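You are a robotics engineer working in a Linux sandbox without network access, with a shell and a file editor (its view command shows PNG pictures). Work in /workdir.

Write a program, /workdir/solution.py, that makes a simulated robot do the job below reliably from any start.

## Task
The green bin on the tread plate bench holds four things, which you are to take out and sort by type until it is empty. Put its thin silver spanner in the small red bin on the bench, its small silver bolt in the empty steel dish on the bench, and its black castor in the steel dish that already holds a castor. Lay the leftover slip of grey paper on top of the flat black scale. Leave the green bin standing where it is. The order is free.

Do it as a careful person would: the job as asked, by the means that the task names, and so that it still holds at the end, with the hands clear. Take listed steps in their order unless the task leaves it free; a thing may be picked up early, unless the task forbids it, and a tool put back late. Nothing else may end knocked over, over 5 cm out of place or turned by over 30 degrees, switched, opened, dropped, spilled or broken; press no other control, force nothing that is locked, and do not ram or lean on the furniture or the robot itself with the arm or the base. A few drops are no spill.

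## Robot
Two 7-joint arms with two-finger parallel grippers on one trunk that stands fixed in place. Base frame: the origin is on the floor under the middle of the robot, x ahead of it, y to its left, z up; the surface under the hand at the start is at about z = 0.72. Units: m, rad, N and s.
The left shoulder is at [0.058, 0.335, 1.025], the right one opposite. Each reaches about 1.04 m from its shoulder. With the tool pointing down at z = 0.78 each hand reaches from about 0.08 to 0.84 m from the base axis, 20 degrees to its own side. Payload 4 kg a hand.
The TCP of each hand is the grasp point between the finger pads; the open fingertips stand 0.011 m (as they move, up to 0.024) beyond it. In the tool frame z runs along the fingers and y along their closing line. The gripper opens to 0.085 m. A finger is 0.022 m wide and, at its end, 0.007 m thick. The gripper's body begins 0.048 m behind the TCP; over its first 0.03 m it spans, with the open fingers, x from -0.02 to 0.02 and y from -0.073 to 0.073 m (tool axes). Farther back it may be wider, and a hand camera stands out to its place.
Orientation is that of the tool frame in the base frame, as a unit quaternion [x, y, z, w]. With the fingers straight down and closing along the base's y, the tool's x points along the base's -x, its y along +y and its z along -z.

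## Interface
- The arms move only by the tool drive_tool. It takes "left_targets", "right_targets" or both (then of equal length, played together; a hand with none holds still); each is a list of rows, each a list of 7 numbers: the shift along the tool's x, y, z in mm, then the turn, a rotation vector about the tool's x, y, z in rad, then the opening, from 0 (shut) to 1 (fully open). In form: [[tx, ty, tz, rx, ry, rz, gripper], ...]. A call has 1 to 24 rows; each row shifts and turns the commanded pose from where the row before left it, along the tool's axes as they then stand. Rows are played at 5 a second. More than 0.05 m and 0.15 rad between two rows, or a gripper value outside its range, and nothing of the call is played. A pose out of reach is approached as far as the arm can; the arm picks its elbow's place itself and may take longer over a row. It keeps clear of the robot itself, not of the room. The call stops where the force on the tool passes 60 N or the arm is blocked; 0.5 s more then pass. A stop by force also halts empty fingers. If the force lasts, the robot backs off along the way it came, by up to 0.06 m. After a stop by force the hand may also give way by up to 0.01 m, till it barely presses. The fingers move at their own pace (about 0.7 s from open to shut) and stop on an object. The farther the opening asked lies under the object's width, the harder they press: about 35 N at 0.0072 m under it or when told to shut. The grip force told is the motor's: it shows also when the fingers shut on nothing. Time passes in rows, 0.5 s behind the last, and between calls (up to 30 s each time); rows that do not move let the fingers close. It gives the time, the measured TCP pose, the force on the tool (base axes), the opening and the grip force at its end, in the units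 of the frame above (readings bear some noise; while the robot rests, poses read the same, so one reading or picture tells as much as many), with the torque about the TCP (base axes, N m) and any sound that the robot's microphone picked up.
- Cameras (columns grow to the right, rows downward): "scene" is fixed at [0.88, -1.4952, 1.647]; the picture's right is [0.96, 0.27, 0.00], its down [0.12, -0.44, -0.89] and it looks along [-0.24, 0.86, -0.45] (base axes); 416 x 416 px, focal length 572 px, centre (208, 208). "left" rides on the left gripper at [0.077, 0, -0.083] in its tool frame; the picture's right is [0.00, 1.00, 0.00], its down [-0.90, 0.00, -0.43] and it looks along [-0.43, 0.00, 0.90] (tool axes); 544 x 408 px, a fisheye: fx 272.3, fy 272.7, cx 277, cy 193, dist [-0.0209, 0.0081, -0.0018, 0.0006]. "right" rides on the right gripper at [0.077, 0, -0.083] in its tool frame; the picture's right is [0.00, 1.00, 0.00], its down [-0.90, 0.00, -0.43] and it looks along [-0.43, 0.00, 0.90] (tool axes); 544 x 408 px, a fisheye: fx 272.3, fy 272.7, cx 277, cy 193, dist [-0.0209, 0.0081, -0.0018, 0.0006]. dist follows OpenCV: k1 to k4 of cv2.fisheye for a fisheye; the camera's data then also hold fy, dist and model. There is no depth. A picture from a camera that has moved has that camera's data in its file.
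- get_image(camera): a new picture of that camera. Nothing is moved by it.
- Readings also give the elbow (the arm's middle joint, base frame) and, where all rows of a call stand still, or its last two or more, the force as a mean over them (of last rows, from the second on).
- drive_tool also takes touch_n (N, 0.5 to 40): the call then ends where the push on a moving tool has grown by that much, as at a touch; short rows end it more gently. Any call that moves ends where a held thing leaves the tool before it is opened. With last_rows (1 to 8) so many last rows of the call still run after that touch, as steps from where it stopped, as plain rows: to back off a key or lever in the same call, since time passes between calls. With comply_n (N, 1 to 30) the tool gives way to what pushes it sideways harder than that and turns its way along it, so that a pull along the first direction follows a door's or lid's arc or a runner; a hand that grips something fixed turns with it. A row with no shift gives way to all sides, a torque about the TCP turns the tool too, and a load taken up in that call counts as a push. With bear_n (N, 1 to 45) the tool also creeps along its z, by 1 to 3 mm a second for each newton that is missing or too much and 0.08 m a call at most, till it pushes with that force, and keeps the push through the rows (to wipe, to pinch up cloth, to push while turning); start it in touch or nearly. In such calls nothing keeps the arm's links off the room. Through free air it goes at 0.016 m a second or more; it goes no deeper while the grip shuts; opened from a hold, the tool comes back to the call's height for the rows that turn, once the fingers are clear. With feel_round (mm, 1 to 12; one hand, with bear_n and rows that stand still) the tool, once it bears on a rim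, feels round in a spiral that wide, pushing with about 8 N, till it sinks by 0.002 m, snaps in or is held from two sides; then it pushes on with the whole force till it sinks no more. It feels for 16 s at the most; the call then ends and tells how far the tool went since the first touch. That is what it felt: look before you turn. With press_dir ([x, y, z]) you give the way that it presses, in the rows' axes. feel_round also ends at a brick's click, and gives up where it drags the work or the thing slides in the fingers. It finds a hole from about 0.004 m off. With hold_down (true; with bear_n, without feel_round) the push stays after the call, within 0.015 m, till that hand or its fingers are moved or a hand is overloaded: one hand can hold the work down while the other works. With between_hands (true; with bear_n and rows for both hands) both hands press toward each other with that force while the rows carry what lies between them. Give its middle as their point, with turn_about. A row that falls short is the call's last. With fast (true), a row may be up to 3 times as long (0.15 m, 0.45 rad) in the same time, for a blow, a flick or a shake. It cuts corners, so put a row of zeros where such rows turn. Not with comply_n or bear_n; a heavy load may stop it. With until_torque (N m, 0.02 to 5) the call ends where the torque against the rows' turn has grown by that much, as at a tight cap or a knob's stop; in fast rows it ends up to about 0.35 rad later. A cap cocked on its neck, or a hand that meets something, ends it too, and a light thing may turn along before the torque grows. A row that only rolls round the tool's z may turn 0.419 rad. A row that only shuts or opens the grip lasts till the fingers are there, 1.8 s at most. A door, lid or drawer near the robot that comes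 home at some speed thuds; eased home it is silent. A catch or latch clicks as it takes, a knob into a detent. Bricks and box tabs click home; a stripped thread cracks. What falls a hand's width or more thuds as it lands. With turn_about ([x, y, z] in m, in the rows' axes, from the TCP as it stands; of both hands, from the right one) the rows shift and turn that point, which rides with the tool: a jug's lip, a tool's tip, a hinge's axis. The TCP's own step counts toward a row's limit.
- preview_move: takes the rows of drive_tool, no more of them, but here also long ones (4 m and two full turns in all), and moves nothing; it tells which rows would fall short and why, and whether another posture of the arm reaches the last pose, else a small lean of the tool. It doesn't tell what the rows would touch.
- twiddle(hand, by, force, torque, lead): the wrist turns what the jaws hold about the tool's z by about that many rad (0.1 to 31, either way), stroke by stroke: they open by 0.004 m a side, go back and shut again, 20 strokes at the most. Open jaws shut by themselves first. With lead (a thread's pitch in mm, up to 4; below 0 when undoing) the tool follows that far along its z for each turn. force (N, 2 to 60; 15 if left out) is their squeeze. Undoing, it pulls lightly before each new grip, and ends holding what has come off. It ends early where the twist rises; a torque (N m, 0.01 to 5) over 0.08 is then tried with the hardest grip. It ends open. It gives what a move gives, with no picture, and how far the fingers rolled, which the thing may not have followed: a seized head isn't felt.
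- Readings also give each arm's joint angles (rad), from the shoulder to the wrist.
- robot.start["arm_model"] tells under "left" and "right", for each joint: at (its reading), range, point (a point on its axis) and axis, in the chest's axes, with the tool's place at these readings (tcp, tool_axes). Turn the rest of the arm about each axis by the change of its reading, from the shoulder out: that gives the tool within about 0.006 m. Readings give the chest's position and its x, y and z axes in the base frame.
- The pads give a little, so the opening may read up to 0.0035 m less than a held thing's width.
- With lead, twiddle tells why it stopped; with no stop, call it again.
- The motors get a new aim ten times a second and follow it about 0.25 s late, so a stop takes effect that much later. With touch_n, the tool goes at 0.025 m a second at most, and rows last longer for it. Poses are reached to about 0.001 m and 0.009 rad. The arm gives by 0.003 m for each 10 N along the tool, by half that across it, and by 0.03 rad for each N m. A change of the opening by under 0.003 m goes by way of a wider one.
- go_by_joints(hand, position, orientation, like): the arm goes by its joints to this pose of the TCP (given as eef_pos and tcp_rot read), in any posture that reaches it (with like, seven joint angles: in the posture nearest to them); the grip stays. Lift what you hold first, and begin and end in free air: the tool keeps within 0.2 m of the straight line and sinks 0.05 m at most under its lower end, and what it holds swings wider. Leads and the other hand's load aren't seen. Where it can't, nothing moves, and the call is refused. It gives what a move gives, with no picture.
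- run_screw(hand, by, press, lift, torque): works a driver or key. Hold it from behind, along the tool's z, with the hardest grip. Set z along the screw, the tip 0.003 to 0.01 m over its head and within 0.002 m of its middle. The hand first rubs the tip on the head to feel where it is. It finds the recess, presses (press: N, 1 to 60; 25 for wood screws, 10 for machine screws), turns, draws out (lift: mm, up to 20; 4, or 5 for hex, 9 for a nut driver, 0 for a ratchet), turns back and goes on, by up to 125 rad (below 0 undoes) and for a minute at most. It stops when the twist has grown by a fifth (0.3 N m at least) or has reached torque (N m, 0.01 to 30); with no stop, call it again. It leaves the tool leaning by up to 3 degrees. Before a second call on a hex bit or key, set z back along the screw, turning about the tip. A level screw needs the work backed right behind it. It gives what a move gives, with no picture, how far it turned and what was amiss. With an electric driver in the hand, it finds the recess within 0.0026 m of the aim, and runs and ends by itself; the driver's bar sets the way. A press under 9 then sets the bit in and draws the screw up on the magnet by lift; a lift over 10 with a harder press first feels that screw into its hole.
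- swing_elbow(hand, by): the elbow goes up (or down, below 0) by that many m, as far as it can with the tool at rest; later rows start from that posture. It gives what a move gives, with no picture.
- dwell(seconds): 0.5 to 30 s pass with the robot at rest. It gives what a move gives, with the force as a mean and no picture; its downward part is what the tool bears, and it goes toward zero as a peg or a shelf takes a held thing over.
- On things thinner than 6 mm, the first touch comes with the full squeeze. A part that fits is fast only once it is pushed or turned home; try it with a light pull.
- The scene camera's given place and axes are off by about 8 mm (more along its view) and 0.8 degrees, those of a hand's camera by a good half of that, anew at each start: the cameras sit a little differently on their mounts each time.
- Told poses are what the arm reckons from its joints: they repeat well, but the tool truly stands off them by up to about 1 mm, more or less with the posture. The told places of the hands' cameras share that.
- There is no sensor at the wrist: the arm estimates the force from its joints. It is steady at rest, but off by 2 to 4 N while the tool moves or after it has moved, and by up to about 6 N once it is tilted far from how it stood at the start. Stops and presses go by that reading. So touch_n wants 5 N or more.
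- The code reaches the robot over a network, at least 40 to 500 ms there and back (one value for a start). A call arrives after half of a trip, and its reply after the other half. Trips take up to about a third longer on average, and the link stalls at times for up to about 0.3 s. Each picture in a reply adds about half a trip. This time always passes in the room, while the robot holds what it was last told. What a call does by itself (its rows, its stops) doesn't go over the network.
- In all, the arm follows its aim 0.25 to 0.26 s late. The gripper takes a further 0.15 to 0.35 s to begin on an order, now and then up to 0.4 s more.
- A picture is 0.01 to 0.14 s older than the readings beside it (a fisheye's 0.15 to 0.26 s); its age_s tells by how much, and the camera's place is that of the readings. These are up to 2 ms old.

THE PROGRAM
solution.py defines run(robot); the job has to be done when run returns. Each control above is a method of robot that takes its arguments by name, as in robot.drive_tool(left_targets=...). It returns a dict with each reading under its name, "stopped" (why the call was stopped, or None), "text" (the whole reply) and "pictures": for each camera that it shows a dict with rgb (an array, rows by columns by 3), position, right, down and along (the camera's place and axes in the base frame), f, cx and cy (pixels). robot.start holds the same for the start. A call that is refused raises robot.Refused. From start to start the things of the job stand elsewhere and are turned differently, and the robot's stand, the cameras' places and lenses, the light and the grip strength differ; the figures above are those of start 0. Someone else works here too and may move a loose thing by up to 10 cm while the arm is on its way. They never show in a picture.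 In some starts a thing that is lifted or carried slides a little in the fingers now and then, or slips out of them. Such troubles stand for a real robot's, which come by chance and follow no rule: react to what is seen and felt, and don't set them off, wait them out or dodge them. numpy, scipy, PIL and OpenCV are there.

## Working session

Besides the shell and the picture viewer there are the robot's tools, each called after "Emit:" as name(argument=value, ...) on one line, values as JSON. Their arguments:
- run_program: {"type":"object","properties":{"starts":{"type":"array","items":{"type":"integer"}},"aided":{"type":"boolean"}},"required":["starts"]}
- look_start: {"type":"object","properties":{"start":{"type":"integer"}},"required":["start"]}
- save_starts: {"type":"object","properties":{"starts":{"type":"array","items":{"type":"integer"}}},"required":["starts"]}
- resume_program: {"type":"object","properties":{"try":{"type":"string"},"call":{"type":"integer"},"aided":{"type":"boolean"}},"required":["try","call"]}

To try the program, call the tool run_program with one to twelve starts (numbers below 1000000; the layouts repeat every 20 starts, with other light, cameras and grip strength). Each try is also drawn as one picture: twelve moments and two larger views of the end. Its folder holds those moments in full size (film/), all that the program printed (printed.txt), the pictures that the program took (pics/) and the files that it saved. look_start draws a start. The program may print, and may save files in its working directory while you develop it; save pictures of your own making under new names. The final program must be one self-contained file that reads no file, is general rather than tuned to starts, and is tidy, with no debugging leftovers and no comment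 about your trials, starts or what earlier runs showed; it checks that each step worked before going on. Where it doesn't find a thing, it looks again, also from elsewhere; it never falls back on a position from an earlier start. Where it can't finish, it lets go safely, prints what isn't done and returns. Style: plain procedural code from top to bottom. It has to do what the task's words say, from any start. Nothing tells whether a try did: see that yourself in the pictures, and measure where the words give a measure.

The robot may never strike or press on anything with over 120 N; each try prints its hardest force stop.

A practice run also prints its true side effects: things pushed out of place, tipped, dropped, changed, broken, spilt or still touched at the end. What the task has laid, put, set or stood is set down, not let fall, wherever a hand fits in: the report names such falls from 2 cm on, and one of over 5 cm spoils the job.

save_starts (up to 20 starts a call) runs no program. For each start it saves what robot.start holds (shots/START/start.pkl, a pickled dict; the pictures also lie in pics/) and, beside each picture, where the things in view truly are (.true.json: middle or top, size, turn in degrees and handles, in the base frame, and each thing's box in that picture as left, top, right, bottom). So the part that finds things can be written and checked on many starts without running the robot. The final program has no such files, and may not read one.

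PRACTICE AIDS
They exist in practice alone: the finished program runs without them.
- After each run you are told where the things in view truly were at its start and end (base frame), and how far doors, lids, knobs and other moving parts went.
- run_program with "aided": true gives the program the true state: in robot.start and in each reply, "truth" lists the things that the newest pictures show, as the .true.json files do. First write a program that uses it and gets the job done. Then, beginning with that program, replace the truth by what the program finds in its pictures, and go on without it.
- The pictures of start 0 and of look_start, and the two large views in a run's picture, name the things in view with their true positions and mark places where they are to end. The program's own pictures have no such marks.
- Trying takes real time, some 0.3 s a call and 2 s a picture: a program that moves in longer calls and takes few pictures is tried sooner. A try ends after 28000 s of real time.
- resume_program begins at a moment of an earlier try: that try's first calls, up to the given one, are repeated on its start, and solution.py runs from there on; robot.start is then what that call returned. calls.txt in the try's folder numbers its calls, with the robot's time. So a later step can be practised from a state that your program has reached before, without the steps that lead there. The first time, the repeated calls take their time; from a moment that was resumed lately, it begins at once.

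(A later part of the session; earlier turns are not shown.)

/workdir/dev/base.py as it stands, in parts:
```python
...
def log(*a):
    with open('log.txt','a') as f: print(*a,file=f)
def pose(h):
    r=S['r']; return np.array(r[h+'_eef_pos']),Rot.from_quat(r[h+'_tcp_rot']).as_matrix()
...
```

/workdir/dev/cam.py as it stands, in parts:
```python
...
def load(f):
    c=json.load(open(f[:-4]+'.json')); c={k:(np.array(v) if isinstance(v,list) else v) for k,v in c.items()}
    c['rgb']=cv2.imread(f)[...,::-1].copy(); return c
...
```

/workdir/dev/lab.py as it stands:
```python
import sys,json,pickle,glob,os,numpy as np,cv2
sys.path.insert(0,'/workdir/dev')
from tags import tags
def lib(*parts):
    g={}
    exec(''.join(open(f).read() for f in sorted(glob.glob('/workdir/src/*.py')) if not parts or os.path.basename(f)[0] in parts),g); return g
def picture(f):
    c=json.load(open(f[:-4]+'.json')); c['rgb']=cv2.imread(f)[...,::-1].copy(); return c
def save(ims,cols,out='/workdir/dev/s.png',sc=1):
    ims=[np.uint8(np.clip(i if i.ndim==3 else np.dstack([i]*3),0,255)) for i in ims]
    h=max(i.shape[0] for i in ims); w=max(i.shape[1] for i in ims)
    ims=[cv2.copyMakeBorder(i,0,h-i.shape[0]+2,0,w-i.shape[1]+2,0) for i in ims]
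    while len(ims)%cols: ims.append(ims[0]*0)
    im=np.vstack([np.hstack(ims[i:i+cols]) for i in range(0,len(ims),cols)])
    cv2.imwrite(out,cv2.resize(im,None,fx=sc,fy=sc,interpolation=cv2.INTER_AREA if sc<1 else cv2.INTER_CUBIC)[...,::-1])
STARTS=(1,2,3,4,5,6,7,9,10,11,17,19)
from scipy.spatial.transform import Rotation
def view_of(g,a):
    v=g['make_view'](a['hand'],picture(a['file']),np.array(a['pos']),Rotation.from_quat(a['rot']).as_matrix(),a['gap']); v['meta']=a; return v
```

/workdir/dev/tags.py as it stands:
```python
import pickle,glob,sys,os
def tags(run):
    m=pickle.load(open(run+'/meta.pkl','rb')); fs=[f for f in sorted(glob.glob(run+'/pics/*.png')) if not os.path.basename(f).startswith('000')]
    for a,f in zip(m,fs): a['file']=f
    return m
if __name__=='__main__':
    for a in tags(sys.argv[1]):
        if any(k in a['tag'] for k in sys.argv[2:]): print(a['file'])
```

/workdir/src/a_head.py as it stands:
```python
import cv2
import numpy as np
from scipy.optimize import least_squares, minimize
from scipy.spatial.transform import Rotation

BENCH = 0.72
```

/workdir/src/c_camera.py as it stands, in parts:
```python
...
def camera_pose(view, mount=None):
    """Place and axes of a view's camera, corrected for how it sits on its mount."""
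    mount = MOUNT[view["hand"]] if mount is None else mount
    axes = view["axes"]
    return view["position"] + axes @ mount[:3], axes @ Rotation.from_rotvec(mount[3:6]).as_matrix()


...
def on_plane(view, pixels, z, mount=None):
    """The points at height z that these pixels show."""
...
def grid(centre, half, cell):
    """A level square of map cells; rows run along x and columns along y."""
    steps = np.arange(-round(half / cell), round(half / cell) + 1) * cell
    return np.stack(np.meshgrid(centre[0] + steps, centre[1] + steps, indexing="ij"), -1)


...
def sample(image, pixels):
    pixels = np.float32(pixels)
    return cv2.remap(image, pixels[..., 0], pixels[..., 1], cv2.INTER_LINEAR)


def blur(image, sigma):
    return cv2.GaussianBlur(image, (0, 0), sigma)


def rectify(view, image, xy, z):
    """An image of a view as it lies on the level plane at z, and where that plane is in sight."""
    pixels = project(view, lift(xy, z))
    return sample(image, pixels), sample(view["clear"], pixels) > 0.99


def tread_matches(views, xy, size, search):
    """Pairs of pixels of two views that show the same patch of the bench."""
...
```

View /workdir/dev/s.png

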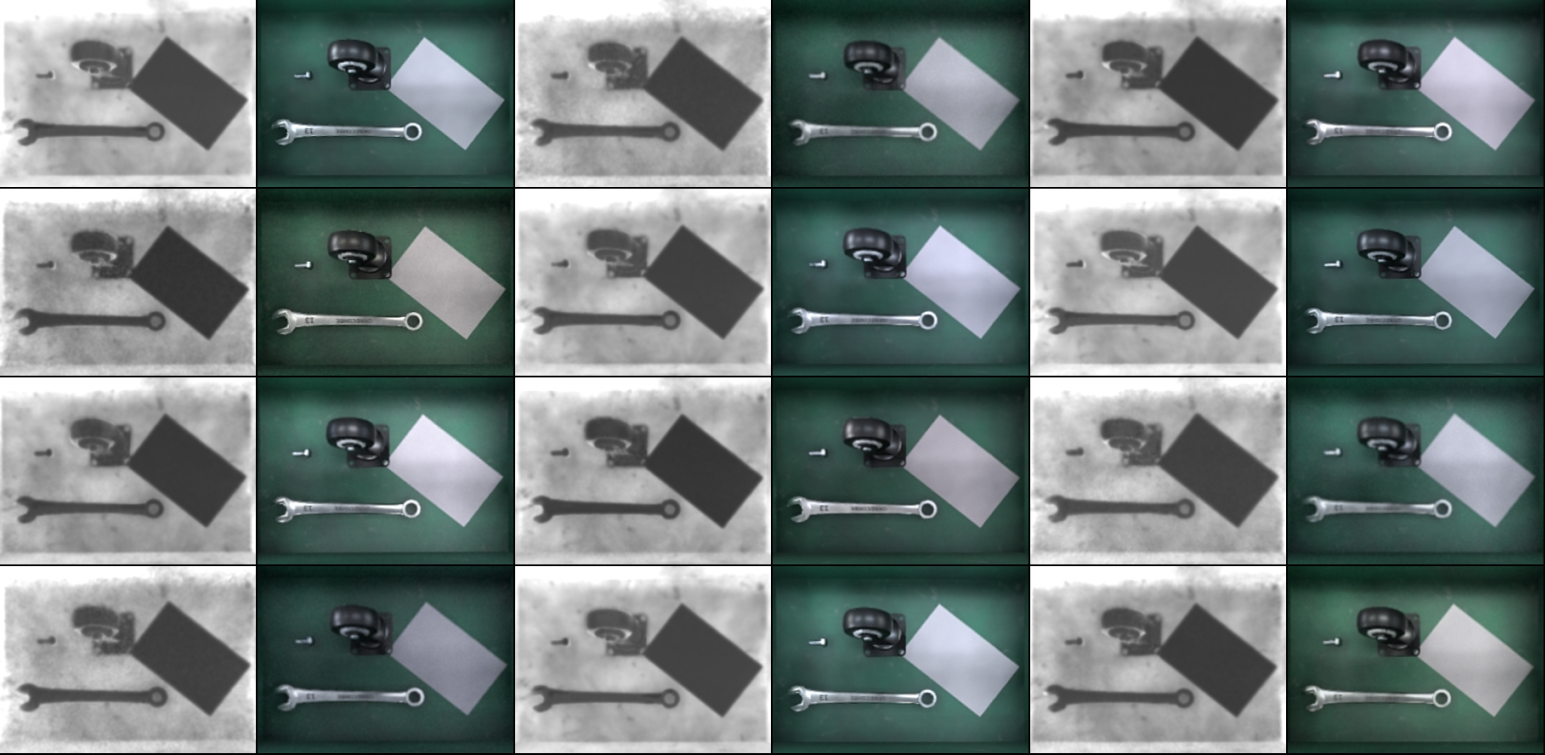

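```bash
cd /workdir/dev; cat > t3.py <<'E'
from lab import *
g=lib(); g['MOUNT']={}; globals().update({k:v for k,v in g.items() if k[0]!='_'})
MO=pickle.load(open('mounts.pkl','rb'))
for s in (1,2,3,6,11,19):
  M=tags(f'/workdir/runs/007_start{s}')
  for h in ('left','right'):
    MOUNT[h]=MO[s,h]
    vs=[view_of(g,a) for a in M if a['tag']=='survey' and a['hand']==h]
    ms=tread_matches(vs,grid((0.55,0.3 if h=='left' else -0.3),0.24,0.0015),12,2)
    def mod(v,m):
        w=dict(v); w['focal']=v['focal']*(1+m[6]); w['centre']=v['centre']+m[7:9]*272; w['dist']=[v['dist'][0]+m[9],*v['dist'][1:]]; return w
    res=[]
    for mask in ([0,0,0,0],[1,0,0,0],[1,1,1,1]):
        mk=np.array([1]*6+mask)
        def mis(m):
            m=m*mk
            return np.concatenate([(on_plane(mod(a,m),pa,BENCH,m)-on_plane(mod(b,m),pb,BENCH,m))[:,:2].ravel() for a,pa,b,pb in ms]+[m[:3]*.08,m[3:]*.05])
        f=least_squares(mis,np.r_[MO[s,h],0,0,0,0],loss='cauchy',f_scale=0.0003,x_scale=0.005)
        res.append('%s %s %.2f'%((f.x[:3]*1000).round(1),(f.x[6:]*mask*100).round(2),np.median(abs(f.fun))*1000))
    print(s,h,' | '.join(res))
E
python3 t3.py
```

```text
1 left [-1.4 -2.6 -0. ] [0. 0. 0. 0.] 0.15 | [-1.4 -2.7  0.3] [-0.08  0.    0.    0.  ] 0.15 | [-1.3 -3.7 -1.5] [ 0.42  0.14 -0.17 -0.39] 0.14
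1 right [ 0.2 -2.3  4. ] [0. 0. 0. 0.] 0.35 | [ 0.2 -2.9  7.4] [-0.89  0.    0.    0.  ] 0.34 | [ 0.1 -4.6  2.1] [ 0.61  0.53 -0.2  -0.81] 0.33
2 left [ 6.   2.  -9.6] [0. 0. 0. 0.] 0.29 | [ 5.9  1.7 -8. ] [-0.38  0.    0.    0.  ] 0.29 | [ 5.9  2.9 -7.4] [-0.56 -0.7   0.37  0.28] 0.30
2 right [-1.7 -2.7 -8. ] [0. 0. 0. 0.] 0.31 | [-1.7 -3.3 -5. ] [-0.72  0.    0.    0.  ] 0.27 | [-1.9 -3.  -9.6] [ 0.56  0.3   0.37 -0.5 ] 0.25
3 left [1.9 0.2 0.9] [0. 0. 0. 0.] 0.22 | [1.9 0.  2.1] [-0.28  0.    0.    0.  ] 0.21 | [2.  1.1 0.9] [0.   0.14 0.56 0.1 ] 0.20
3 right [ 2.7 -4.  10.8] [0. 0. 0. 0.] 0.18 | [ 2.7 -4.  10.9] [-0.03  0.    0.    0.  ] 0.18 | [ 2.7 -3.2  8.3] [ 0.69  0.23  0.57 -0.12] 0.17
6 left [-2.4  0.5 11.9] [0. 0. 0. 0.] 0.14 | [-2.4  0.5 11.9] [0. 0. 0. 0.] 0.14 | [-2.4  0.9 11.7] [0.04 0.03 0.16 0.06] 0.14
6 right [ 0.  -0.8 -0.1] [0. 0. 0. 0.] 0.24 | [ 0. -1.  1.] [-0.27  0.    0.    0.  ] 0.23 | [-0.3 -2.3 -3. ] [ 0.84  0.53 -0.3  -0.66] 0.25
11 left [ 1.3 -0.  -0.6] [0. 0. 0. 0.] 0.31 | [ 1.4  0.2 -1.6] [0.24 0.   0.   0.  ] 0.31 | [ 1.3 -0.3 -2.6] [ 0.52 -0.28 -0.09 -0.22] 0.32
11 right [-0.5 -3.3  4.5] [0. 0. 0. 0.] 0.43 | [-0.5 -3.8  6.8] [-0.54  0.    0.    0.  ] 0.42 | [-0.5 -6.2  6.1] [-0.25 -0.   -0.78 -0.58] 0.41
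19 left [2.6 0.8 2. ] [0. 0. 0. 0.] 0.15 | [2.6 0.8 2. ] [-0.  0.  0.  0.] 0.15 | [2.6 1.5 0.3] [ 0.42 -0.01  0.49 -0.02] 0.14
19 right [ 0.1  2.5 -3. ] [0. 0. 0. 0.] 0.29 | [ 0.   2.3 -1.7] [-0.31  0.    0.    0.  ] 0.28 | [ 0.2  3.3 -5.7] [ 0.78  0.48  0.69 -0.23] 0.26
```

```bash
cd /workdir
cd dev; cat > t4.py <<'E'
from lab import *
g=lib(); g['MOUNT']={}; globals().update({k:v for k,v in g.items() if k[0]!='_'})
MO=pickle.load(open('mounts.pkl','rb')); acc={}
def add(k,v,t,half,cell,z,yaw=None):
    a=np.radians(t['yaw'] if yaw is None else yaw); R=np.array([[np.cos(a),-np.sin(a)],[np.sin(a),np.cos(a)]])
    xy=grid((0,0),half,cell)@R.T+t['centre'][:2]; im,seen=rectify(v,v['rgb'],xy,z)
    s,n=acc.get(k,(0,0)); acc[k]=(s+im*seen[...,None],n+seen[...,None])
for s in STARTS:
  for h in ('left','right'): MOUNT[h]=MO[s,h]
  for a in tags(f'/workdir/runs/007_start{s}'):
    T=a['truth']
    if a['tag']=='survey' and a['hand']=='left': add('scale',view_of(g,a),T['kitchen scale'],0.125,0.0005,0.738)
    if a['tag']=='survey' and a['hand']=='right': v=view_of(g,a); add('red',v,T['small red spares bin'],0.125,0.0005,0.82); add('dish',v,T['dishR'],0.1,0.0004,0.762,0)
    if a['tag']=='bin spanner': add('sp',view_of(g,a),T['spanner'],0.1,0.0004,0.729)
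    if a['tag']=='near castor': add('c',view_of(g,a),T['bare castor wheel'],0.05,0.0002,0.775,-90)
    if a['tag']=='near resident': add('r',view_of(g,a),T['far brake castor wheel'],0.05,0.0002,0.785,-102.6)
ims=[]
for k,(s,n) in acc.items():
    im=np.ascontiguousarray(255*(s/np.maximum(n,1)/255)**0.7)
    for i in range(0,501,50): im[i,:8]=im[:8,i]=(255,255,0); im[i,247:253]=im[247:253,i]=(0,255,255)
    ims.append(im)
print(list(acc)); save(ims,3)
E
python3 t4.py
```

```text
['scale', 'red', 'dish', 'r', 'c', 'sp']
```

View /workdir/dev/s.png

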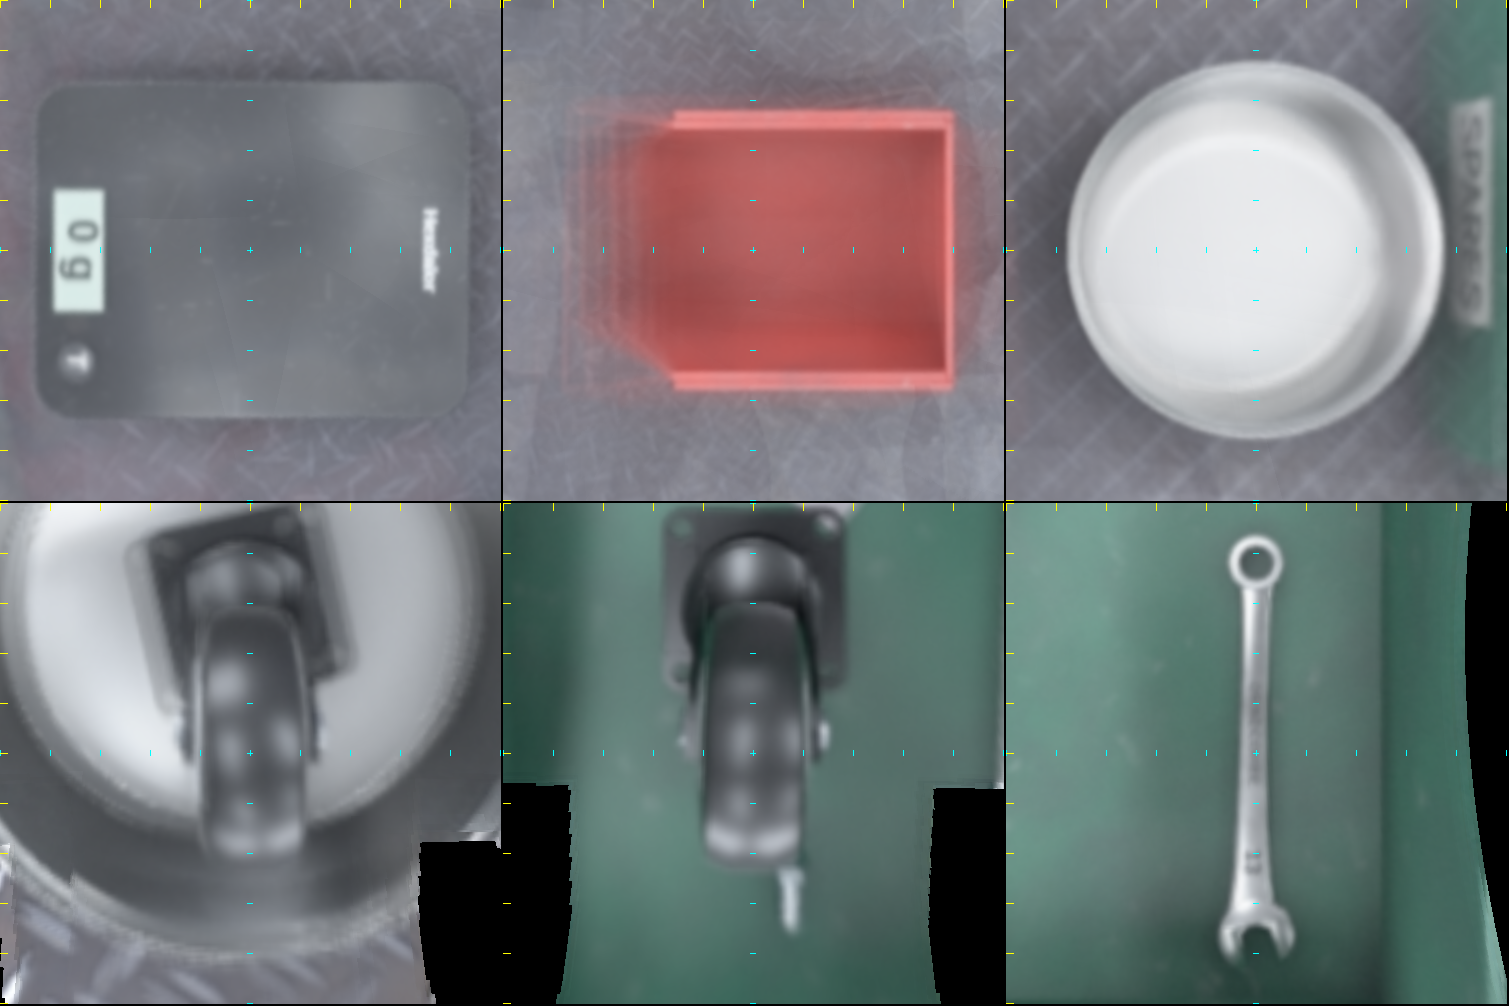

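```bash
cd /workdir
cat > src/b_shapes.py <<'E'


# ---------------------------------------------------------------- shapes
# A shape is a list of convex parts, each given by its corner points. A pose is
# (x, y, z, yaw, pitch, swivel), with z at the thing's underside.

def turn_z(angle):
    return Rotation.from_euler("z", angle).as_matrix()


def direction(angle):
    return np.array([np.cos(angle), np.sin(angle), 0.0])


def pose_axes(pose):
    cy, sy, cp, sp = np.cos(pose[3]), np.sin(pose[3]), np.cos(pose[4]), np.sin(pose[4])
    return np.array([[cy * cp, -sy, cy * sp], [sy * cp, cy, sy * sp], [-sp, 0, cp]])


def placed(points, pose):
    return pose[:3] + np.asarray(points) @ pose_axes(pose).T


def block(xs, ys, zs):
    return np.array([(x, y, z) for x in xs for y in ys for z in zs], float)


def ring(radius, z, x=0.0, y=0.0, count=16):
    return np.array([[x, y, z] + radius * direction(a) for a in np.arange(count) * 2 * np.pi / count])


def bin_shape(size):
    """The hull of a parts bin; its low front faces its own -y."""
    wide, long, high, shoulder, front = size
    return [np.vstack([block((-wide, wide), (-long, long), (0, front)),
                       block((-wide - WALL, wide + WALL), (shoulder, long), (high - 0.004, high))])]


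PLATE = block((-0.025, 0.025), (-0.025, 0.025), (0, 0.004))
WHEEL = np.vstack([ring(0.025, 0)[:, [0, 2, 1]] + [WHEEL_TRAIL, side, AXLE] for side in (-0.0095, 0.0095)])
FORK = np.vstack([ring(0.018, 0.014, count=10), block((0.008, 0.02), (-0.012, 0.012), (AXLE,))])
SHAPES = {
    "green bin": bin_shape(BIN_SIZE["green bin"]),
    "red bin": bin_shape(BIN_SIZE["red bin"]),
    "castor": [PLATE, FORK, WHEEL],
    "fallen castor": [block((-0.034, -0.03), (-0.025, 0.025), (0, 0.05)),
                      np.vstack([ring(0.025, z, x=0.008) for z in (0.008, 0.03)])],
    "spanner": [ring(0.0105, 0.005, x=-0.075), ring(0.0135, 0.005, x=0.072),
                np.vstack([block((-0.07,), (-0.005, 0.005), (0.003, 0.007)),
                           block((0.065,), (-0.0075, 0.0075), (0.003, 0.007))])],
    "bolt": [block((-0.009, 0.009), (-0.004, 0.004), (0.002, 0.007))],
    "paper": [block((-0.06, 0.06), (-0.0375, 0.0375), (0.0005,))],
}


def parts_at(name, pose):
    """The parts of a thing at a pose; a castor's plate swivels under its fork."""
    swivelled = np.array([*pose[:3], pose[3] + pose[5], 0])
    return [placed(part, swivelled if part is PLATE else pose) for part in SHAPES[name]]


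def outline(corners, step=0.002):
    """Points along a closed polygon, each with the direction of its edge."""
    points, angles = [], []
    for a, b in zip(corners, np.roll(corners, -1, 0)):
        count = max(1, round(np.linalg.norm(b - a) / step))
        points += [a + (b - a) * (k + 0.5) / count for k in range(count)]
        angles += [np.arctan2(b[1] - a[1], b[0] - a[0])] * count
    return np.column_stack([points, angles])


def rectangle(half_x, half_y, z, y=0.0):
    return block((-half_x, half_x), (y - half_y, y + half_y), (z,))[[0, 1, 3, 2]]


OUTLINES = {
    "dish": outline(ring(DISH_RADIUS - 0.001, DISH_HEIGHT, count=96), 0.005),
    "scale": np.vstack([outline(rectangle(0.084, 0.108, SCALE_HEIGHT), 0.006),
                        outline(rectangle(0.0305, 0.0125, SCALE_HEIGHT, y=-0.0855), 0.0015)]),
}
E
cat >> src/a_head.py <<'E'
WALL = 0.004
# Half width, half length, height, where the side walls begin to slope, height of the front.
BIN_SIZE = {"green bin": (0.1, 0.15, 0.14, -0.085, 0.063), "red bin": (0.065, 0.1, 0.1, -0.04, 0.045)}
DISH_RADIUS, DISH_HEIGHT, DISH_FLOOR, DISH_FLOOR_RADIUS = 0.075, 0.042, 0.014, 0.06
SCALE_HEIGHT = 0.018
AXLE, WHEEL_TRAIL = 0.041, 0.014
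E
cat > src/d_match.py <<'E'


# ---------------------------------------------------------------- matching

def ramp(value, low, high):
    return np.float32(np.clip((value - low) / (high - low), 0, 1))


def green(view):
    r, g, b = cv2.split(blur(view["rgb"], 0.8))
    return ramp((g - r) / (g + r + 12), 0.05, 0.15) * ramp(b / (g + 6), 1.4, 1.15)


def red(view):
    r, g, b = cv2.split(blur(view["rgb"], 0.8))
    return ramp((r - g) / (r + g + 12), 0.12, 0.3) * ramp((g - b) / (r + 12), 0.3, 0.18)


def dark(view):
    return ramp(blur(view["rgb"], 0.8).mean(2), 130, 60)


def not_green(view):
    r, g, _ = cv2.split(blur(view["rgb"], 0.8))
    return ramp((g - r) / (g + r + 12), 0.15, 0.06)


def dark_not_green(view):
    grey = blur(view["rgb"], 0.8).mean(2)
    floor = np.percentile(grey[green(view) > 0.5], 75) if np.any(green(view) > 0.5) else 90
    return not_green(view) * ramp(grey / floor, 1.4, 0.9)


def draw(parts, origin, xy, z):
    """The silhouette of convex parts on a map at height z, as seen from origin."""
    mask = np.zeros(xy.shape[:2], np.uint8)
    for part in parts:
        flat = origin[:2] + (part[:, :2] - origin[:2]) * (z - origin[2]) / (part[:, 2:] - origin[2])
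        cells = (flat - xy[0, 0])[:, ::-1] / (xy[1, 0, 0] - xy[0, 0, 0])
        cv2.fillConvexPoly(mask, cv2.convexHull(np.int32(np.round(cells * 16))), 255, cv2.LINE_8, 4)
    return np.float32(mask) / 255


def contrast(image, seen, sigma):
    """An image less its local mean, where it is seen."""
    seen = np.float32(seen)
    return (image - blur(image * seen, sigma) / (blur(seen, sigma) + 1e-6)) * seen


def contrast_maps(views, evidence, xy, z, sigma, inside=None):
    """For each view: the camera's place, the contrast of its evidence, and where that counts."""
    maps = []
    for view, image in zip(views, evidence):
        origin = camera_pose(view)[0]
        flat, seen = rectify(view, image, xy, z)
        if inside is not None:
            seen &= cv2.erode(draw(inside, origin, xy, z), np.ones((5, 5))) > 0.5
        maps.append((origin, contrast(flat, seen, sigma / (xy[1, 0, 0] - xy[0, 0, 0])), seen))
    return maps


def peaks(scores, xy, yaws, count, apart):
    """The best (x, y, yaw, score) in a stack of score maps, one map for each yaw."""
    best, found = scores.max(0), []
    for _ in range(count):
        r, c = np.unravel_index(best.argmax(), best.shape)
        found.append((*xy[r, c], yaws[scores[:, r, c].argmax()], best[r, c]))
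        best[np.linalg.norm(xy - xy[r, c], axis=-1) < apart] = -np.inf
    return found


def climb(score, pose, steps):
    """Raise a score by changing those entries of a pose whose step is not zero."""
    free = np.flatnonzero(steps)
    basis = np.diag(steps)[free]
    simplex = np.vstack([np.zeros(len(free)), np.eye(len(free))])
    fit = minimize(lambda v: -score(pose + v @ basis), simplex[0], method="Nelder-Mead",
                   options={"initial_simplex": simplex, "xatol": 0.04, "fatol": np.inf})
    return pose + fit.x @ basis, -fit.fun


def shape_scale(name):
    """Radius of a shape, its middle height, and the map cell and blur that suit it."""
    corners = np.vstack(SHAPES[name])
    radius = np.linalg.norm(corners[:, :2], axis=1).max()
    cell = np.clip(radius / 90, 0.0005, 0.002)
    return radius, corners[:, 2].max() / 2, cell, max(0.004, 7 * cell)


def search_shape(name, views, evidence, centre, half, level, count=3, inside=None):
    """Rough poses at which a shape, standing at a level, fits the evidence best."""
    radius, middle, cell, sigma = shape_scale(name)
    xy, z = grid(centre, half, 2 * cell), level + middle
    total = sum(weight for _, weight, _ in contrast_maps(views, evidence, xy, z, 2 * sigma, inside))
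    yaws, stamp = np.radians(np.arange(0, 360, 10)), grid((0, 0), radius + 0.004, 2 * cell)
    scores = np.array([cv2.filter2D(total, -1, draw(parts_at(name, np.array([0, 0, 0, yaw, 0, 0])),
                                                    np.array([0, 0, 10.0]), stamp, 0),
                                    borderType=cv2.BORDER_CONSTANT) for yaw in yaws])
    return [np.array([x, y, level, yaw, 0, 0]) for x, y, yaw, _ in peaks(scores, xy, yaws, count, radius / 2)]


def fit_shape(name, views, evidence, guess, turns=(0,), inside=None, raised=False):
    """The pose near a guess whose silhouettes fit best, and the quality of that fit (0 to 1)."""
    radius, middle, cell, sigma = shape_scale(name)
    z, tries = guess[2] + middle, []
    for coarse in (2.5, 1):
        xy = grid(guess, radius + middle + 0.035, cell * coarse)
        maps = contrast_maps(views, evidence, xy, z, sigma * coarse, inside)

        def score(pose):
            parts = parts_at(name, pose)
            return sum(np.vdot(draw(parts, origin, xy, z), weight) for origin, weight, _ in maps)

        step, swing = 4 * cell * coarse, 0.1 * coarse
        steps = [step, step, 2 * step * raised, swing, swing * (raised and name == "spanner"),
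                 swing * (name == "castor")]
        tries = [climb(score, guess + [0, 0, 0, turn, 0, 0], steps) for turn in turns]
        guess, best = max(tries, key=lambda attempt: attempt[1])
        turns = (0,)
    masks = [draw(parts_at(name, guess), origin, xy, z) for origin, _, _ in maps]
    ideal = [np.vdot(mask, contrast(mask, seen, sigma / cell)) for mask, (_, _, seen) in zip(masks, maps)]
    whole = np.vdot(masks[0], masks[0] - blur(masks[0], sigma / cell))
    return guess, best / max(sum(ideal), 0.4 * whole)


def edge_field(views, xy, z):
    """Edge directions on a level plane (as doubled angles), averaged over the views."""
    total, count = 0, 0
    for view in views:
        rgb, seen = rectify(view, np.log(blur(view["rgb"], 0.7) + 20), xy, z)
        slope = cv2.Sobel(rgb, -1, 0, 1) / 8 + 1j * cv2.Sobel(rgb, -1, 1, 0) / 8
        field = -(slope ** 2).sum(2) / ((np.abs(slope) ** 2).sum(2) + 0.003)
        total = total + np.float32(np.dstack([field.real, field.imag]) * seen[..., None])
        count = count + np.float32(seen)
    return total / np.maximum(count, min(1.5, len(views)))[..., None]


def find_outlines(name, views, centre, half, count=1):
    """The poses (with their quality) at which the edges in the views follow an outline best."""
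    line, cell = OUTLINES[name], 0.0015
    xy = grid(centre, half + 0.12, cell)
    field = edge_field(views, xy, BENCH + line[0, 2])
    soft, reach = blur(field, 1.2), round(np.linalg.norm(line[:, :2], axis=1).max() / cell) + 2

    def edges(pose):
        angles = 2 * (line[:, 3] + pose[3])
        return placed(line[:, :3], pose)[:, :2], np.column_stack([np.cos(angles), np.sin(angles)])

    def score(pose):
        points, along = edges(pose)
        return np.mean(np.sum(sample(soft, (points - xy[0, 0])[None, :, ::-1] / cell)[0] * along, 1))

    yaws, scores = np.radians(np.arange(0, 360, 3 if name == "scale" else 360)), []
    for yaw in yaws:
        points, along = edges(np.array([0, 0, 0, yaw, 0, 0]))
        stamp = np.zeros((2 * reach + 1, 2 * reach + 1, 2), np.float32)
        np.add.at(stamp, tuple(np.int32(np.round(points / cell) + reach).T), along)
        scores.append(sum(cv2.filter2D(soft[..., k], -1, stamp[..., k], borderType=cv2.BORDER_CONSTANT)
                          for k in (0, 1)))
    scores = np.where(np.abs(xy - centre[:2]).max(-1) <= half, scores, -np.inf)
    return [climb(score, np.array([x, y, BENCH, yaw, 0, 0]), [cell, cell, 0, 0.02 * (name == "scale"), 0, 0])
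            for x, y, yaw, _ in peaks(scores, xy, yaws, count, 0.06)]
E
cat > dev/t5.py <<'E'
from lab import *
import time
g=lib(); g['MOUNT']={}; globals().update({k:v for k,v in g.items() if k[0]!='_'})
MO=pickle.load(open('mounts.pkl','rb'))
def err(r,t,sym=360,dy=0,key='yaw'):
    p,q=r; return '(%.1f %.1f %.1f q%.2f)'%(*((p[:2]-t['centre'][:2])*1000),(np.degrees(p[3])-t[key]-dy+sym/2)%sym-sym/2 if sym else 0,q)
for s in STARTS:
  for h in ('left','right'): MOUNT[h]=MO[s,h]
  M=tags(f'/workdir/runs/007_start{s}'); T=[a for a in M if a['tag']=='bin castor'][0]['truth']
  L=[view_of(g,a) for a in M if a['tag']=='survey' and a['hand']=='left']; R=[view_of(g,a) for a in M if a['tag']=='survey' and a['hand']=='right']
  t=time.time(); out=[]
  for name,ev,key in (('green bin',green,'large green spares bin'),('red bin',red,'small red spares bin')):
    E=[ev(v) for v in L+R]
    fits=[fit_shape(name,L+R,E,p,(0,np.pi)) for p in search_shape(name,L+R,E,(0.55,0),0.65,BENCH,2)]
    fits.sort(key=lambda f:-f[1]); out.append(err(fits[0],T[key])+'%.2f'%fits[1][1])
  t1=time.time()
  for V,c,key in ((L,(0.6,0.3),'dishL'),(R,(0.6,-0.3),'dishR')):
    f=find_outlines('dish',V,np.array(c),0.3,2); out.append(err(f[0],T[key],0)+'%.2f'%f[1][1])
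  t2=time.time()
  f=find_outlines('scale',L,np.array((0.6,0.3)),0.3,2); out.append(err(f[0],T['kitchen scale'])+'%.2f'%f[1][1])
  f=find_outlines('scale',R,np.array((0.6,-0.3)),0.3,1); out.append('%.2f'%f[0][1])
  print(s,*out,'%.1f %.1f %.1f'%(t1-t,t2-t1,time.time()-t2))
E
cd dev; python3 t5.py
```

```text
1 (-0.1 0.2 0.0 q0.81)0.81 (0.4 1.2 0.4 q0.82)0.42 (-0.4 0.2 0.0 q0.65)0.22 (-0.5 1.0 0.0 q0.70)0.25 (-0.6 -0.0 0.4 q0.58)0.43 0.34 2.5 0.8 10.7
2 (0.1 -0.3 -0.0 q0.85)0.61 (0.3 -0.8 -0.1 q0.81)0.40 (-0.7 -0.5 0.0 q0.61)0.24 (-1.2 0.2 0.0 q0.69)0.25 (-0.7 -1.0 0.5 q0.57)0.33 0.45 2.4 0.8 9.4
3 (-1.1 -0.4 0.2 q0.78)0.77 (-0.8 1.2 -0.3 q0.81)0.57 (-1.1 0.4 0.0 q0.66)0.24 (-2.2 0.2 0.0 q0.67)0.28 (-0.9 -0.8 -0.8 q0.59)0.42 0.29 2.1 0.7 7.5
4 (0.9 0.7 0.3 q0.74)0.18 (-0.3 1.1 0.2 q0.82)0.42 (-0.0 2.0 0.0 q0.71)0.21 (0.5 0.1 0.0 q0.70)0.23 (0.4 0.7 0.8 q0.57)0.39 0.28 2.3 0.8 10.4
5 (-0.0 0.9 0.4 q0.74)0.18 (1.3 1.1 -0.2 q0.82)0.45 (-1.4 0.8 0.0 q0.67)0.22 (-0.6 0.0 0.0 q0.70)0.27 (-0.4 -0.6 0.3 q0.63)0.41 0.36 2.4 0.8 10.5
6 (-0.8 0.3 -0.1 q0.74)0.57 (-1.1 -1.0 0.6 q0.79)0.79 (-1.6 0.3 0.0 q0.62)0.22 (-2.1 -0.2 0.0 q0.69)0.25 (-0.8 -0.4 -0.5 q0.62)0.39 0.39 2.1 0.6 8.2
7 (1.2 -1.1 0.3 q0.78)0.77 (0.1 -0.8 -0.6 q0.82)0.42 (-1.5 0.2 0.0 q0.61)0.21 (-0.3 -0.3 0.0 q0.66)0.35 (-0.4 -0.6 -0.2 q0.62)0.39 0.35 2.1 0.7 8.7
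9 (-0.4 -0.2 0.2 q0.74)0.18 (-0.3 0.5 -0.2 q0.81)0.47 (0.0 -0.5 0.0 q0.69)0.23 (-0.0 -0.9 0.0 q0.70)0.27 (1.1 -1.1 -0.6 q0.53)0.33 0.31 2.2 0.7 8.1
10 (-0.3 -0.4 0.1 q0.76)0.75 (-0.4 0.5 0.4 q0.81)0.81 (-0.6 0.1 0.0 q0.64)0.23 (-0.5 -0.6 0.0 q0.70)0.29 (-0.5 0.5 -0.2 q0.58)0.41 0.31 2.0 0.8 9.2
11 (-0.6 0.3 0.3 q0.76)0.76 (-0.7 0.4 -0.1 q0.78)0.33 (-2.1 2.1 0.0 q0.74)0.21 (-0.8 -1.0 0.0 q0.77)0.26 (-2.3 0.8 0.2 q0.57)0.27 0.33 2.4 0.9 11.4
17 (-0.1 0.1 -0.0 q0.78)0.26 (0.2 0.4 -0.2 q0.83)0.83 (-0.2 0.3 0.0 q0.63)0.23 (-0.9 0.3 0.0 q0.70)0.26 (0.8 -0.3 -0.3 q0.61)0.38 0.47 2.5 0.8 10.5
19 (0.5 -0.9 -0.0 q0.79)0.23 (-0.2 0.3 0.6 q0.82)0.82 (0.7 -1.0 0.0 q0.62)0.23 (-1.8 -0.2 0.0 q0.67)0.30 (1.9 -2.5 -0.1 q0.60)0.40 0.36 1.8 0.6 8.1
```

```bash
cd /workdir; python3 - <<'E'
s=open('src/d_match.py').read()
s=s[:s.index('def find_outlines')]+'''def find_outlines(name, views, centre, half, count):
    """The poses (with their quality) at which the edges in the views follow an outline best."""
    line, cell, turning = OUTLINES[name], 0.0015, name == "scale"
    xy = grid(centre, half + 0.12, cell)
    field = edge_field(views, xy, BENCH + line[0, 2])
    rough, fine = blur(field, 2), blur(field, 1.2)

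    def edges(pose):
        angles = 2 * (line[:, 3] + pose[3])
        return placed(line[:, :3], pose)[:, :2], np.column_stack([np.cos(angles), np.sin(angles)])

    def score(pose):
        points, along = edges(pose)
        return np.mean(np.sum(sample(fine, (points - xy[0, 0])[None, :, ::-1] / cell)[0] * along, 1))

    yaws, scores = np.radians(np.arange(0, 360, 4 if turning else 360)), []
    reach = round(np.linalg.norm(line[:, :2], axis=1).max() / cell / 2) + 1
    for yaw in yaws:
        points, along = edges(np.array([0, 0, 0, yaw, 0, 0]))
        stamp = np.zeros((2 * reach + 1, 2 * reach + 1, 2), np.float32)
        np.add.at(stamp, tuple(np.int32(np.round(points / cell / 2) + reach).T), along)
        scores.append(sum(cv2.filter2D(rough[::2, ::2, k], -1, stamp[..., k], borderType=cv2.BORDER_CONSTANT)
                          for k in (0, 1)))
    scores = np.where(np.abs(xy[::2, ::2] - centre[:2]).max(-1) <= half, scores, -np.inf)
    return [climb(score, np.array([x, y, BENCH, yaw, 0, 0]), [cell, cell, 0, 0.02 * turning, 0, 0])
            for x, y, yaw, _ in peaks(scores, xy[::2, ::2], yaws, count, 0.05)]


def brightness(views, points):
    """The median grey of some points over the views that see them."""
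    greys = []
    for view in views:
        grey, seen = rectify(view, view["rgb"].mean(2), points[None, :, :2], points[0, 2])
        greys += list(grey[seen])
    return np.median(greys) if greys else np.nan


def display_glow(views, pose):
    """How many times brighter a scale's display is than the top around it."""
    display = block(np.linspace(-0.026, 0.026, 9), (-0.093, -0.078), (SCALE_HEIGHT,))
    around = outline(rectangle(0.037, 0.018, SCALE_HEIGHT, y=-0.0855), 0.005)[:, :3]
    sides = [brightness(views, placed(side, pose)) for side in np.array_split(around, 6)]
    return brightness(views, placed(display, pose)) / np.sort(sides)[-2]
'''
open('src/d_match.py','w').write(s)
E
cat > dev/t6.py <<'E'
from lab import *
import time
g=lib(); g['MOUNT']={}; globals().update({k:v for k,v in g.items() if k[0]!='_'})
MO=pickle.load(open('mounts.pkl','rb'))
def err(r,c,yaw,sym=360):
    p,q=r; return '(%.1f %.1f %.0f q%.2f)'%(*((p[:2]-c[:2])*1000),(np.degrees(p[3])-yaw+sym/2)%sym-sym/2 if sym else 0,q)
for s in STARTS:
  for h in ('left','right'): MOUNT[h]=MO[s,h]
  M=tags(f'/workdir/runs/007_start{s}'); T=[a for a in M if a['tag']=='bin castor'][0]['truth']
  V=lambda *t:[view_of(g,[a for a in M if a['tag']==k][0]) for k in t]
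  L=[view_of(g,a) for a in M if a['tag']=='survey' and a['hand']=='left']; R=[view_of(g,a) for a in M if a['tag']=='survey' and a['hand']=='right']
  t=time.time(); out=[]
  f=find_outlines('scale',L,np.array((0.6,0.3)),0.3,3); f2=find_outlines('scale',R,np.array((0.6,-0.3)),0.3,3)
  out.append('sc '+' '.join('%.2f/%.1f'%(q,display_glow(L,p)) for p,q in f)+' '+' '.join('%.2f/%.1f'%(q,display_glow(R,p)) for p,q in f2)); t1=time.time()
  b=np.array([*T['large green spares bin']['centre'][:2],BENCH,0,0,0]); ins=parts_at('green bin',b)
  for name,tg,ev,key,sym in (('castor',('bin castor',),dark_not_green,'bare castor',360),('castor',('bin castor','near castor'),dark_not_green,'bare castor',360),('paper',('bin paper',),not_green,'paper scrap',180),('spanner',('bin spanner',),not_green,'spanner',360),('bolt',('bin bolt',),not_green,'castor bolt',180)):
    vs=V(*tg); E=[ev(v) for v in vs]; tt=vs[0]['meta']['truth'][key]
    fits=[fit_shape(name,vs,E,p,(0,np.pi),ins) for p in search_shape(name,vs,E,b,0.17,BENCH+WALL,2,ins)]
    fits.sort(key=lambda f:-f[1]); out.append(name[:2]+err(fits[0],tt['centre'],tt.get('yaw',52),sym)+'%.2f'%fits[1][1])
  vs=V('dishL a','dishL b'); E=[dark(v) for v in vs]; d=vs[0]['meta']['truth']
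  fits=[fit_shape('castor',vs,E,p,np.arange(4)*np.pi/2) for p in search_shape('castor',vs,E,d['dishL']['centre'],0.06,BENCH+DISH_FLOOR,1)]
  out.append('res'+err(fits[0],d['far brake castor']['centre'],-102.6)+'%.0f'%np.degrees(fits[0][0][5]))
  print(s,*out,'%.1f %.1f'%(t1-t,time.time()-t1))
E
cd dev; python3 t6.py
```

```text
1 sc 0.58/3.6 0.43/3.7 0.27/1.5 0.34/0.7 0.30/0.3 0.32/2.1 ca(-1.5 -0.6 10 q0.41)0.40 ca(-0.7 -1.1 7 q0.40)0.40 pa(-0.1 0.1 0 q0.88)0.88 sp(-1.1 4.5 -1 q0.77)0.76 bo(62.7 79.7 -0 q0.46)0.45 res(-0.9 -1.5 -9 q0.44)19 3.4 2.4
2 sc 0.57/3.3 0.30/1.3 0.33/3.2 0.45/0.4 0.38/0.4 0.28/2.6 ca(-0.2 0.1 6 q0.38)0.38 ca(-0.5 -0.6 6 q0.37)0.36 pa(-0.1 -0.8 0 q0.83)0.83 sp(0.2 1.3 -1 q0.74)0.74 bo(64.5 80.2 0 q0.48)0.47 res(-1.6 -0.5 -6 q0.44)17 3.8 2.4
3 sc 0.59/2.0 0.42/2.0 0.27/0.9 0.29/0.5 0.28/1.5 0.27/0.5 ca(-0.1 -0.3 4 q0.48)0.48 ca(-0.6 -0.5 4 q0.45)0.45 pa(0.2 0.3 0 q0.79)0.37 sp(-2.8 2.2 -1 q0.74)0.74 bo(64.5 82.6 -0 q0.49)0.48 res(-1.8 -1.6 -6 q0.43)15 3.8 2.3
4 sc 0.57/3.2 0.39/3.2 0.27/0.6 0.29/0.5 0.27/0.4 0.27/0.4 ca(1.0 1.0 -1 q0.56)0.56 ca(0.7 0.7 3 q0.51)0.51 pa(-0.4 -0.5 0 q0.83)0.83 sp(-0.6 4.1 -1 q0.66)0.66 bo(74.4 -19.7 26 q0.52)0.41 res(-0.8 0.8 -8 q0.55)20 3.7 2.3
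5 sc 0.63/3.4 0.41/3.4 0.24/0.8 0.36/0.5 0.29/0.4 0.29/0.4 ca(-0.6 -0.3 6 q0.44)0.43 ca(0.3 -0.7 4 q0.41)0.41 pa(-0.5 0.1 0 q0.87)0.42 sp(-0.5 3.2 -1 q0.75)0.75 bo(0.6 0.9 14 q0.58)0.44 res(-0.8 -1.6 -10 q0.41)20 4.1 2.6
6 sc 0.62/3.5 0.39/3.5 0.27/1.3 0.39/0.4 0.38/0.5 0.31/2.2 ca(0.8 -0.1 3 q0.39)0.39 ca(-0.3 -0.3 6 q0.39)0.37 pa(-0.0 0.2 0 q0.88)0.88 sp(-1.3 0.8 -1 q0.60)0.59 bo(63.4 109.5 2 q0.55)0.54 res(-0.9 -0.8 -9 q0.46)20 3.6 2.4
7 sc 0.62/3.5 0.40/3.5 0.29/0.3 0.35/0.6 0.31/1.0 0.28/0.5 ca(-0.3 -2.4 8 q0.45)0.45 ca(-0.1 -1.2 4 q0.45)0.44 pa(-1.0 -0.5 1 q0.84)0.84 sp(-0.9 2.8 -1 q0.70)0.70 bo(74.6 -19.2 28 q0.56)0.45 res(-0.1 -2.2 -12 q0.38)24 3.7 2.5
9 sc 0.53/1.4 0.32/1.3 0.25/1.6 0.31/0.3 0.28/0.5 0.29/2.0 ca(0.8 0.0 -1 q0.56)0.54 ca(0.5 -0.4 1 q0.53)0.52 pa(0.2 -0.1 0 q0.86)0.40 sp(-1.1 1.2 -1 q0.78)0.78 bo(65.8 79.4 2 q0.44)0.44 res(-0.6 -1.2 -9 q0.49)21 3.9 2.4
10 sc 0.58/3.2 0.41/3.1 0.25/1.1 0.32/0.7 0.31/0.5 0.31/1.0 ca(-0.2 -1.4 4 q0.40)0.39 ca(-0.2 -1.8 4 q0.42)0.42 pa(-0.6 0.1 -0 q0.83)0.40 sp(-1.0 2.7 -1 q0.77)0.76 bo(63.5 70.9 2 q0.50)0.50 res(-2.7 -2.0 7 q0.35)4 3.8 2.4
11 sc 0.57/3.3 0.25/1.0 0.27/1.6 0.34/0.5 0.33/1.3 0.33/0.5 ca(-1.1 2.2 4 q0.49)0.49 ca(-1.5 1.1 4 q0.44)0.44 pa(-1.6 1.1 0 q0.84)0.39 sp(-1.4 1.6 -1 q0.78)0.77 bo(0.4 0.7 13 q0.56)0.45 res(-3.0 0.1 -1 q0.53)14 3.8 2.4
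17 sc 0.61/3.4 0.38/3.3 0.30/1.1 0.47/0.5 0.35/0.4 0.29/0.6 ca(0.3 -0.8 6 q0.43)0.41 ca(0.5 -1.3 4 q0.42)0.42 pa(0.3 -0.7 0 q0.88)0.87 sp(-1.1 1.3 -1 q0.75)0.74 bo(63.9 74.6 -0 q0.50)0.49 res(-0.4 -1.5 -9 q0.46)21 3.9 2.3
19 sc 0.60/3.5 0.40/3.4 0.31/1.0 0.36/0.6 0.33/2.5 0.33/0.3 ca(-0.5 -1.6 7 q0.46)0.44 ca(-0.1 -1.9 5 q0.44)0.44 pa(0.4 -1.7 -0 q0.85)0.84 sp(-1.3 2.9 -1 q0.74)0.72 bo(-0.0 -0.6 14 q0.55)0.47 res(1.9 -2.6 -61 q0.37)-16 3.7 2.4
```

```bash
cd /workdir/dev; cat > t7.py <<'E'
from lab import *
g=lib(); g['MOUNT']={}; globals().update({k:v for k,v in g.items() if k[0]!='_'})
MO=pickle.load(open('mounts.pkl','rb')); ims=[]
def over(v,ev,name,p):
    xy=grid(p,0.065,0.0005); z=p[2]+0.03; col,_=rectify(v,v['rgb'],xy,z); e,_=rectify(v,ev(v),xy,z)
    col=np.ascontiguousarray(255*(col/255)**0.7); e=np.dstack([e*200]*3)
    for part in parts_at(name,p):
        c,_=cv2.findContours(np.uint8(draw([part],camera_pose(v)[0],xy,z)),0,1)
        cv2.drawContours(e,c,-1,(255,0,0),1)
    return [col,e]
for s in (1,19,10):
  for h in ('left','right'): MOUNT[h]=MO[s,h]
  M=tags(f'/workdir/runs/007_start{s}')
  V=lambda *t:[view_of(g,[a for a in M if a['tag']==k][0]) for k in t]
  for v in V('bin castor','near castor'):
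    t=v['meta']['truth']['bare castor']; ims+=over(v,dark_not_green,'castor',np.array([*t['centre'][:2],0.724,np.radians(-90.3),0,0.02]))
  for v in V('dishL a','dishL b','near resident','placed castor')[:4 if s==19 else 1]:
    t=v['meta']['truth']['far brake castor']; ims+=over(v,dark,'castor',np.array([*t['centre'][:2],0.734,np.radians(-102.6),0,0.22]))
save(ims,6)
E
python3 t7.py
```

```text
(no output)
```

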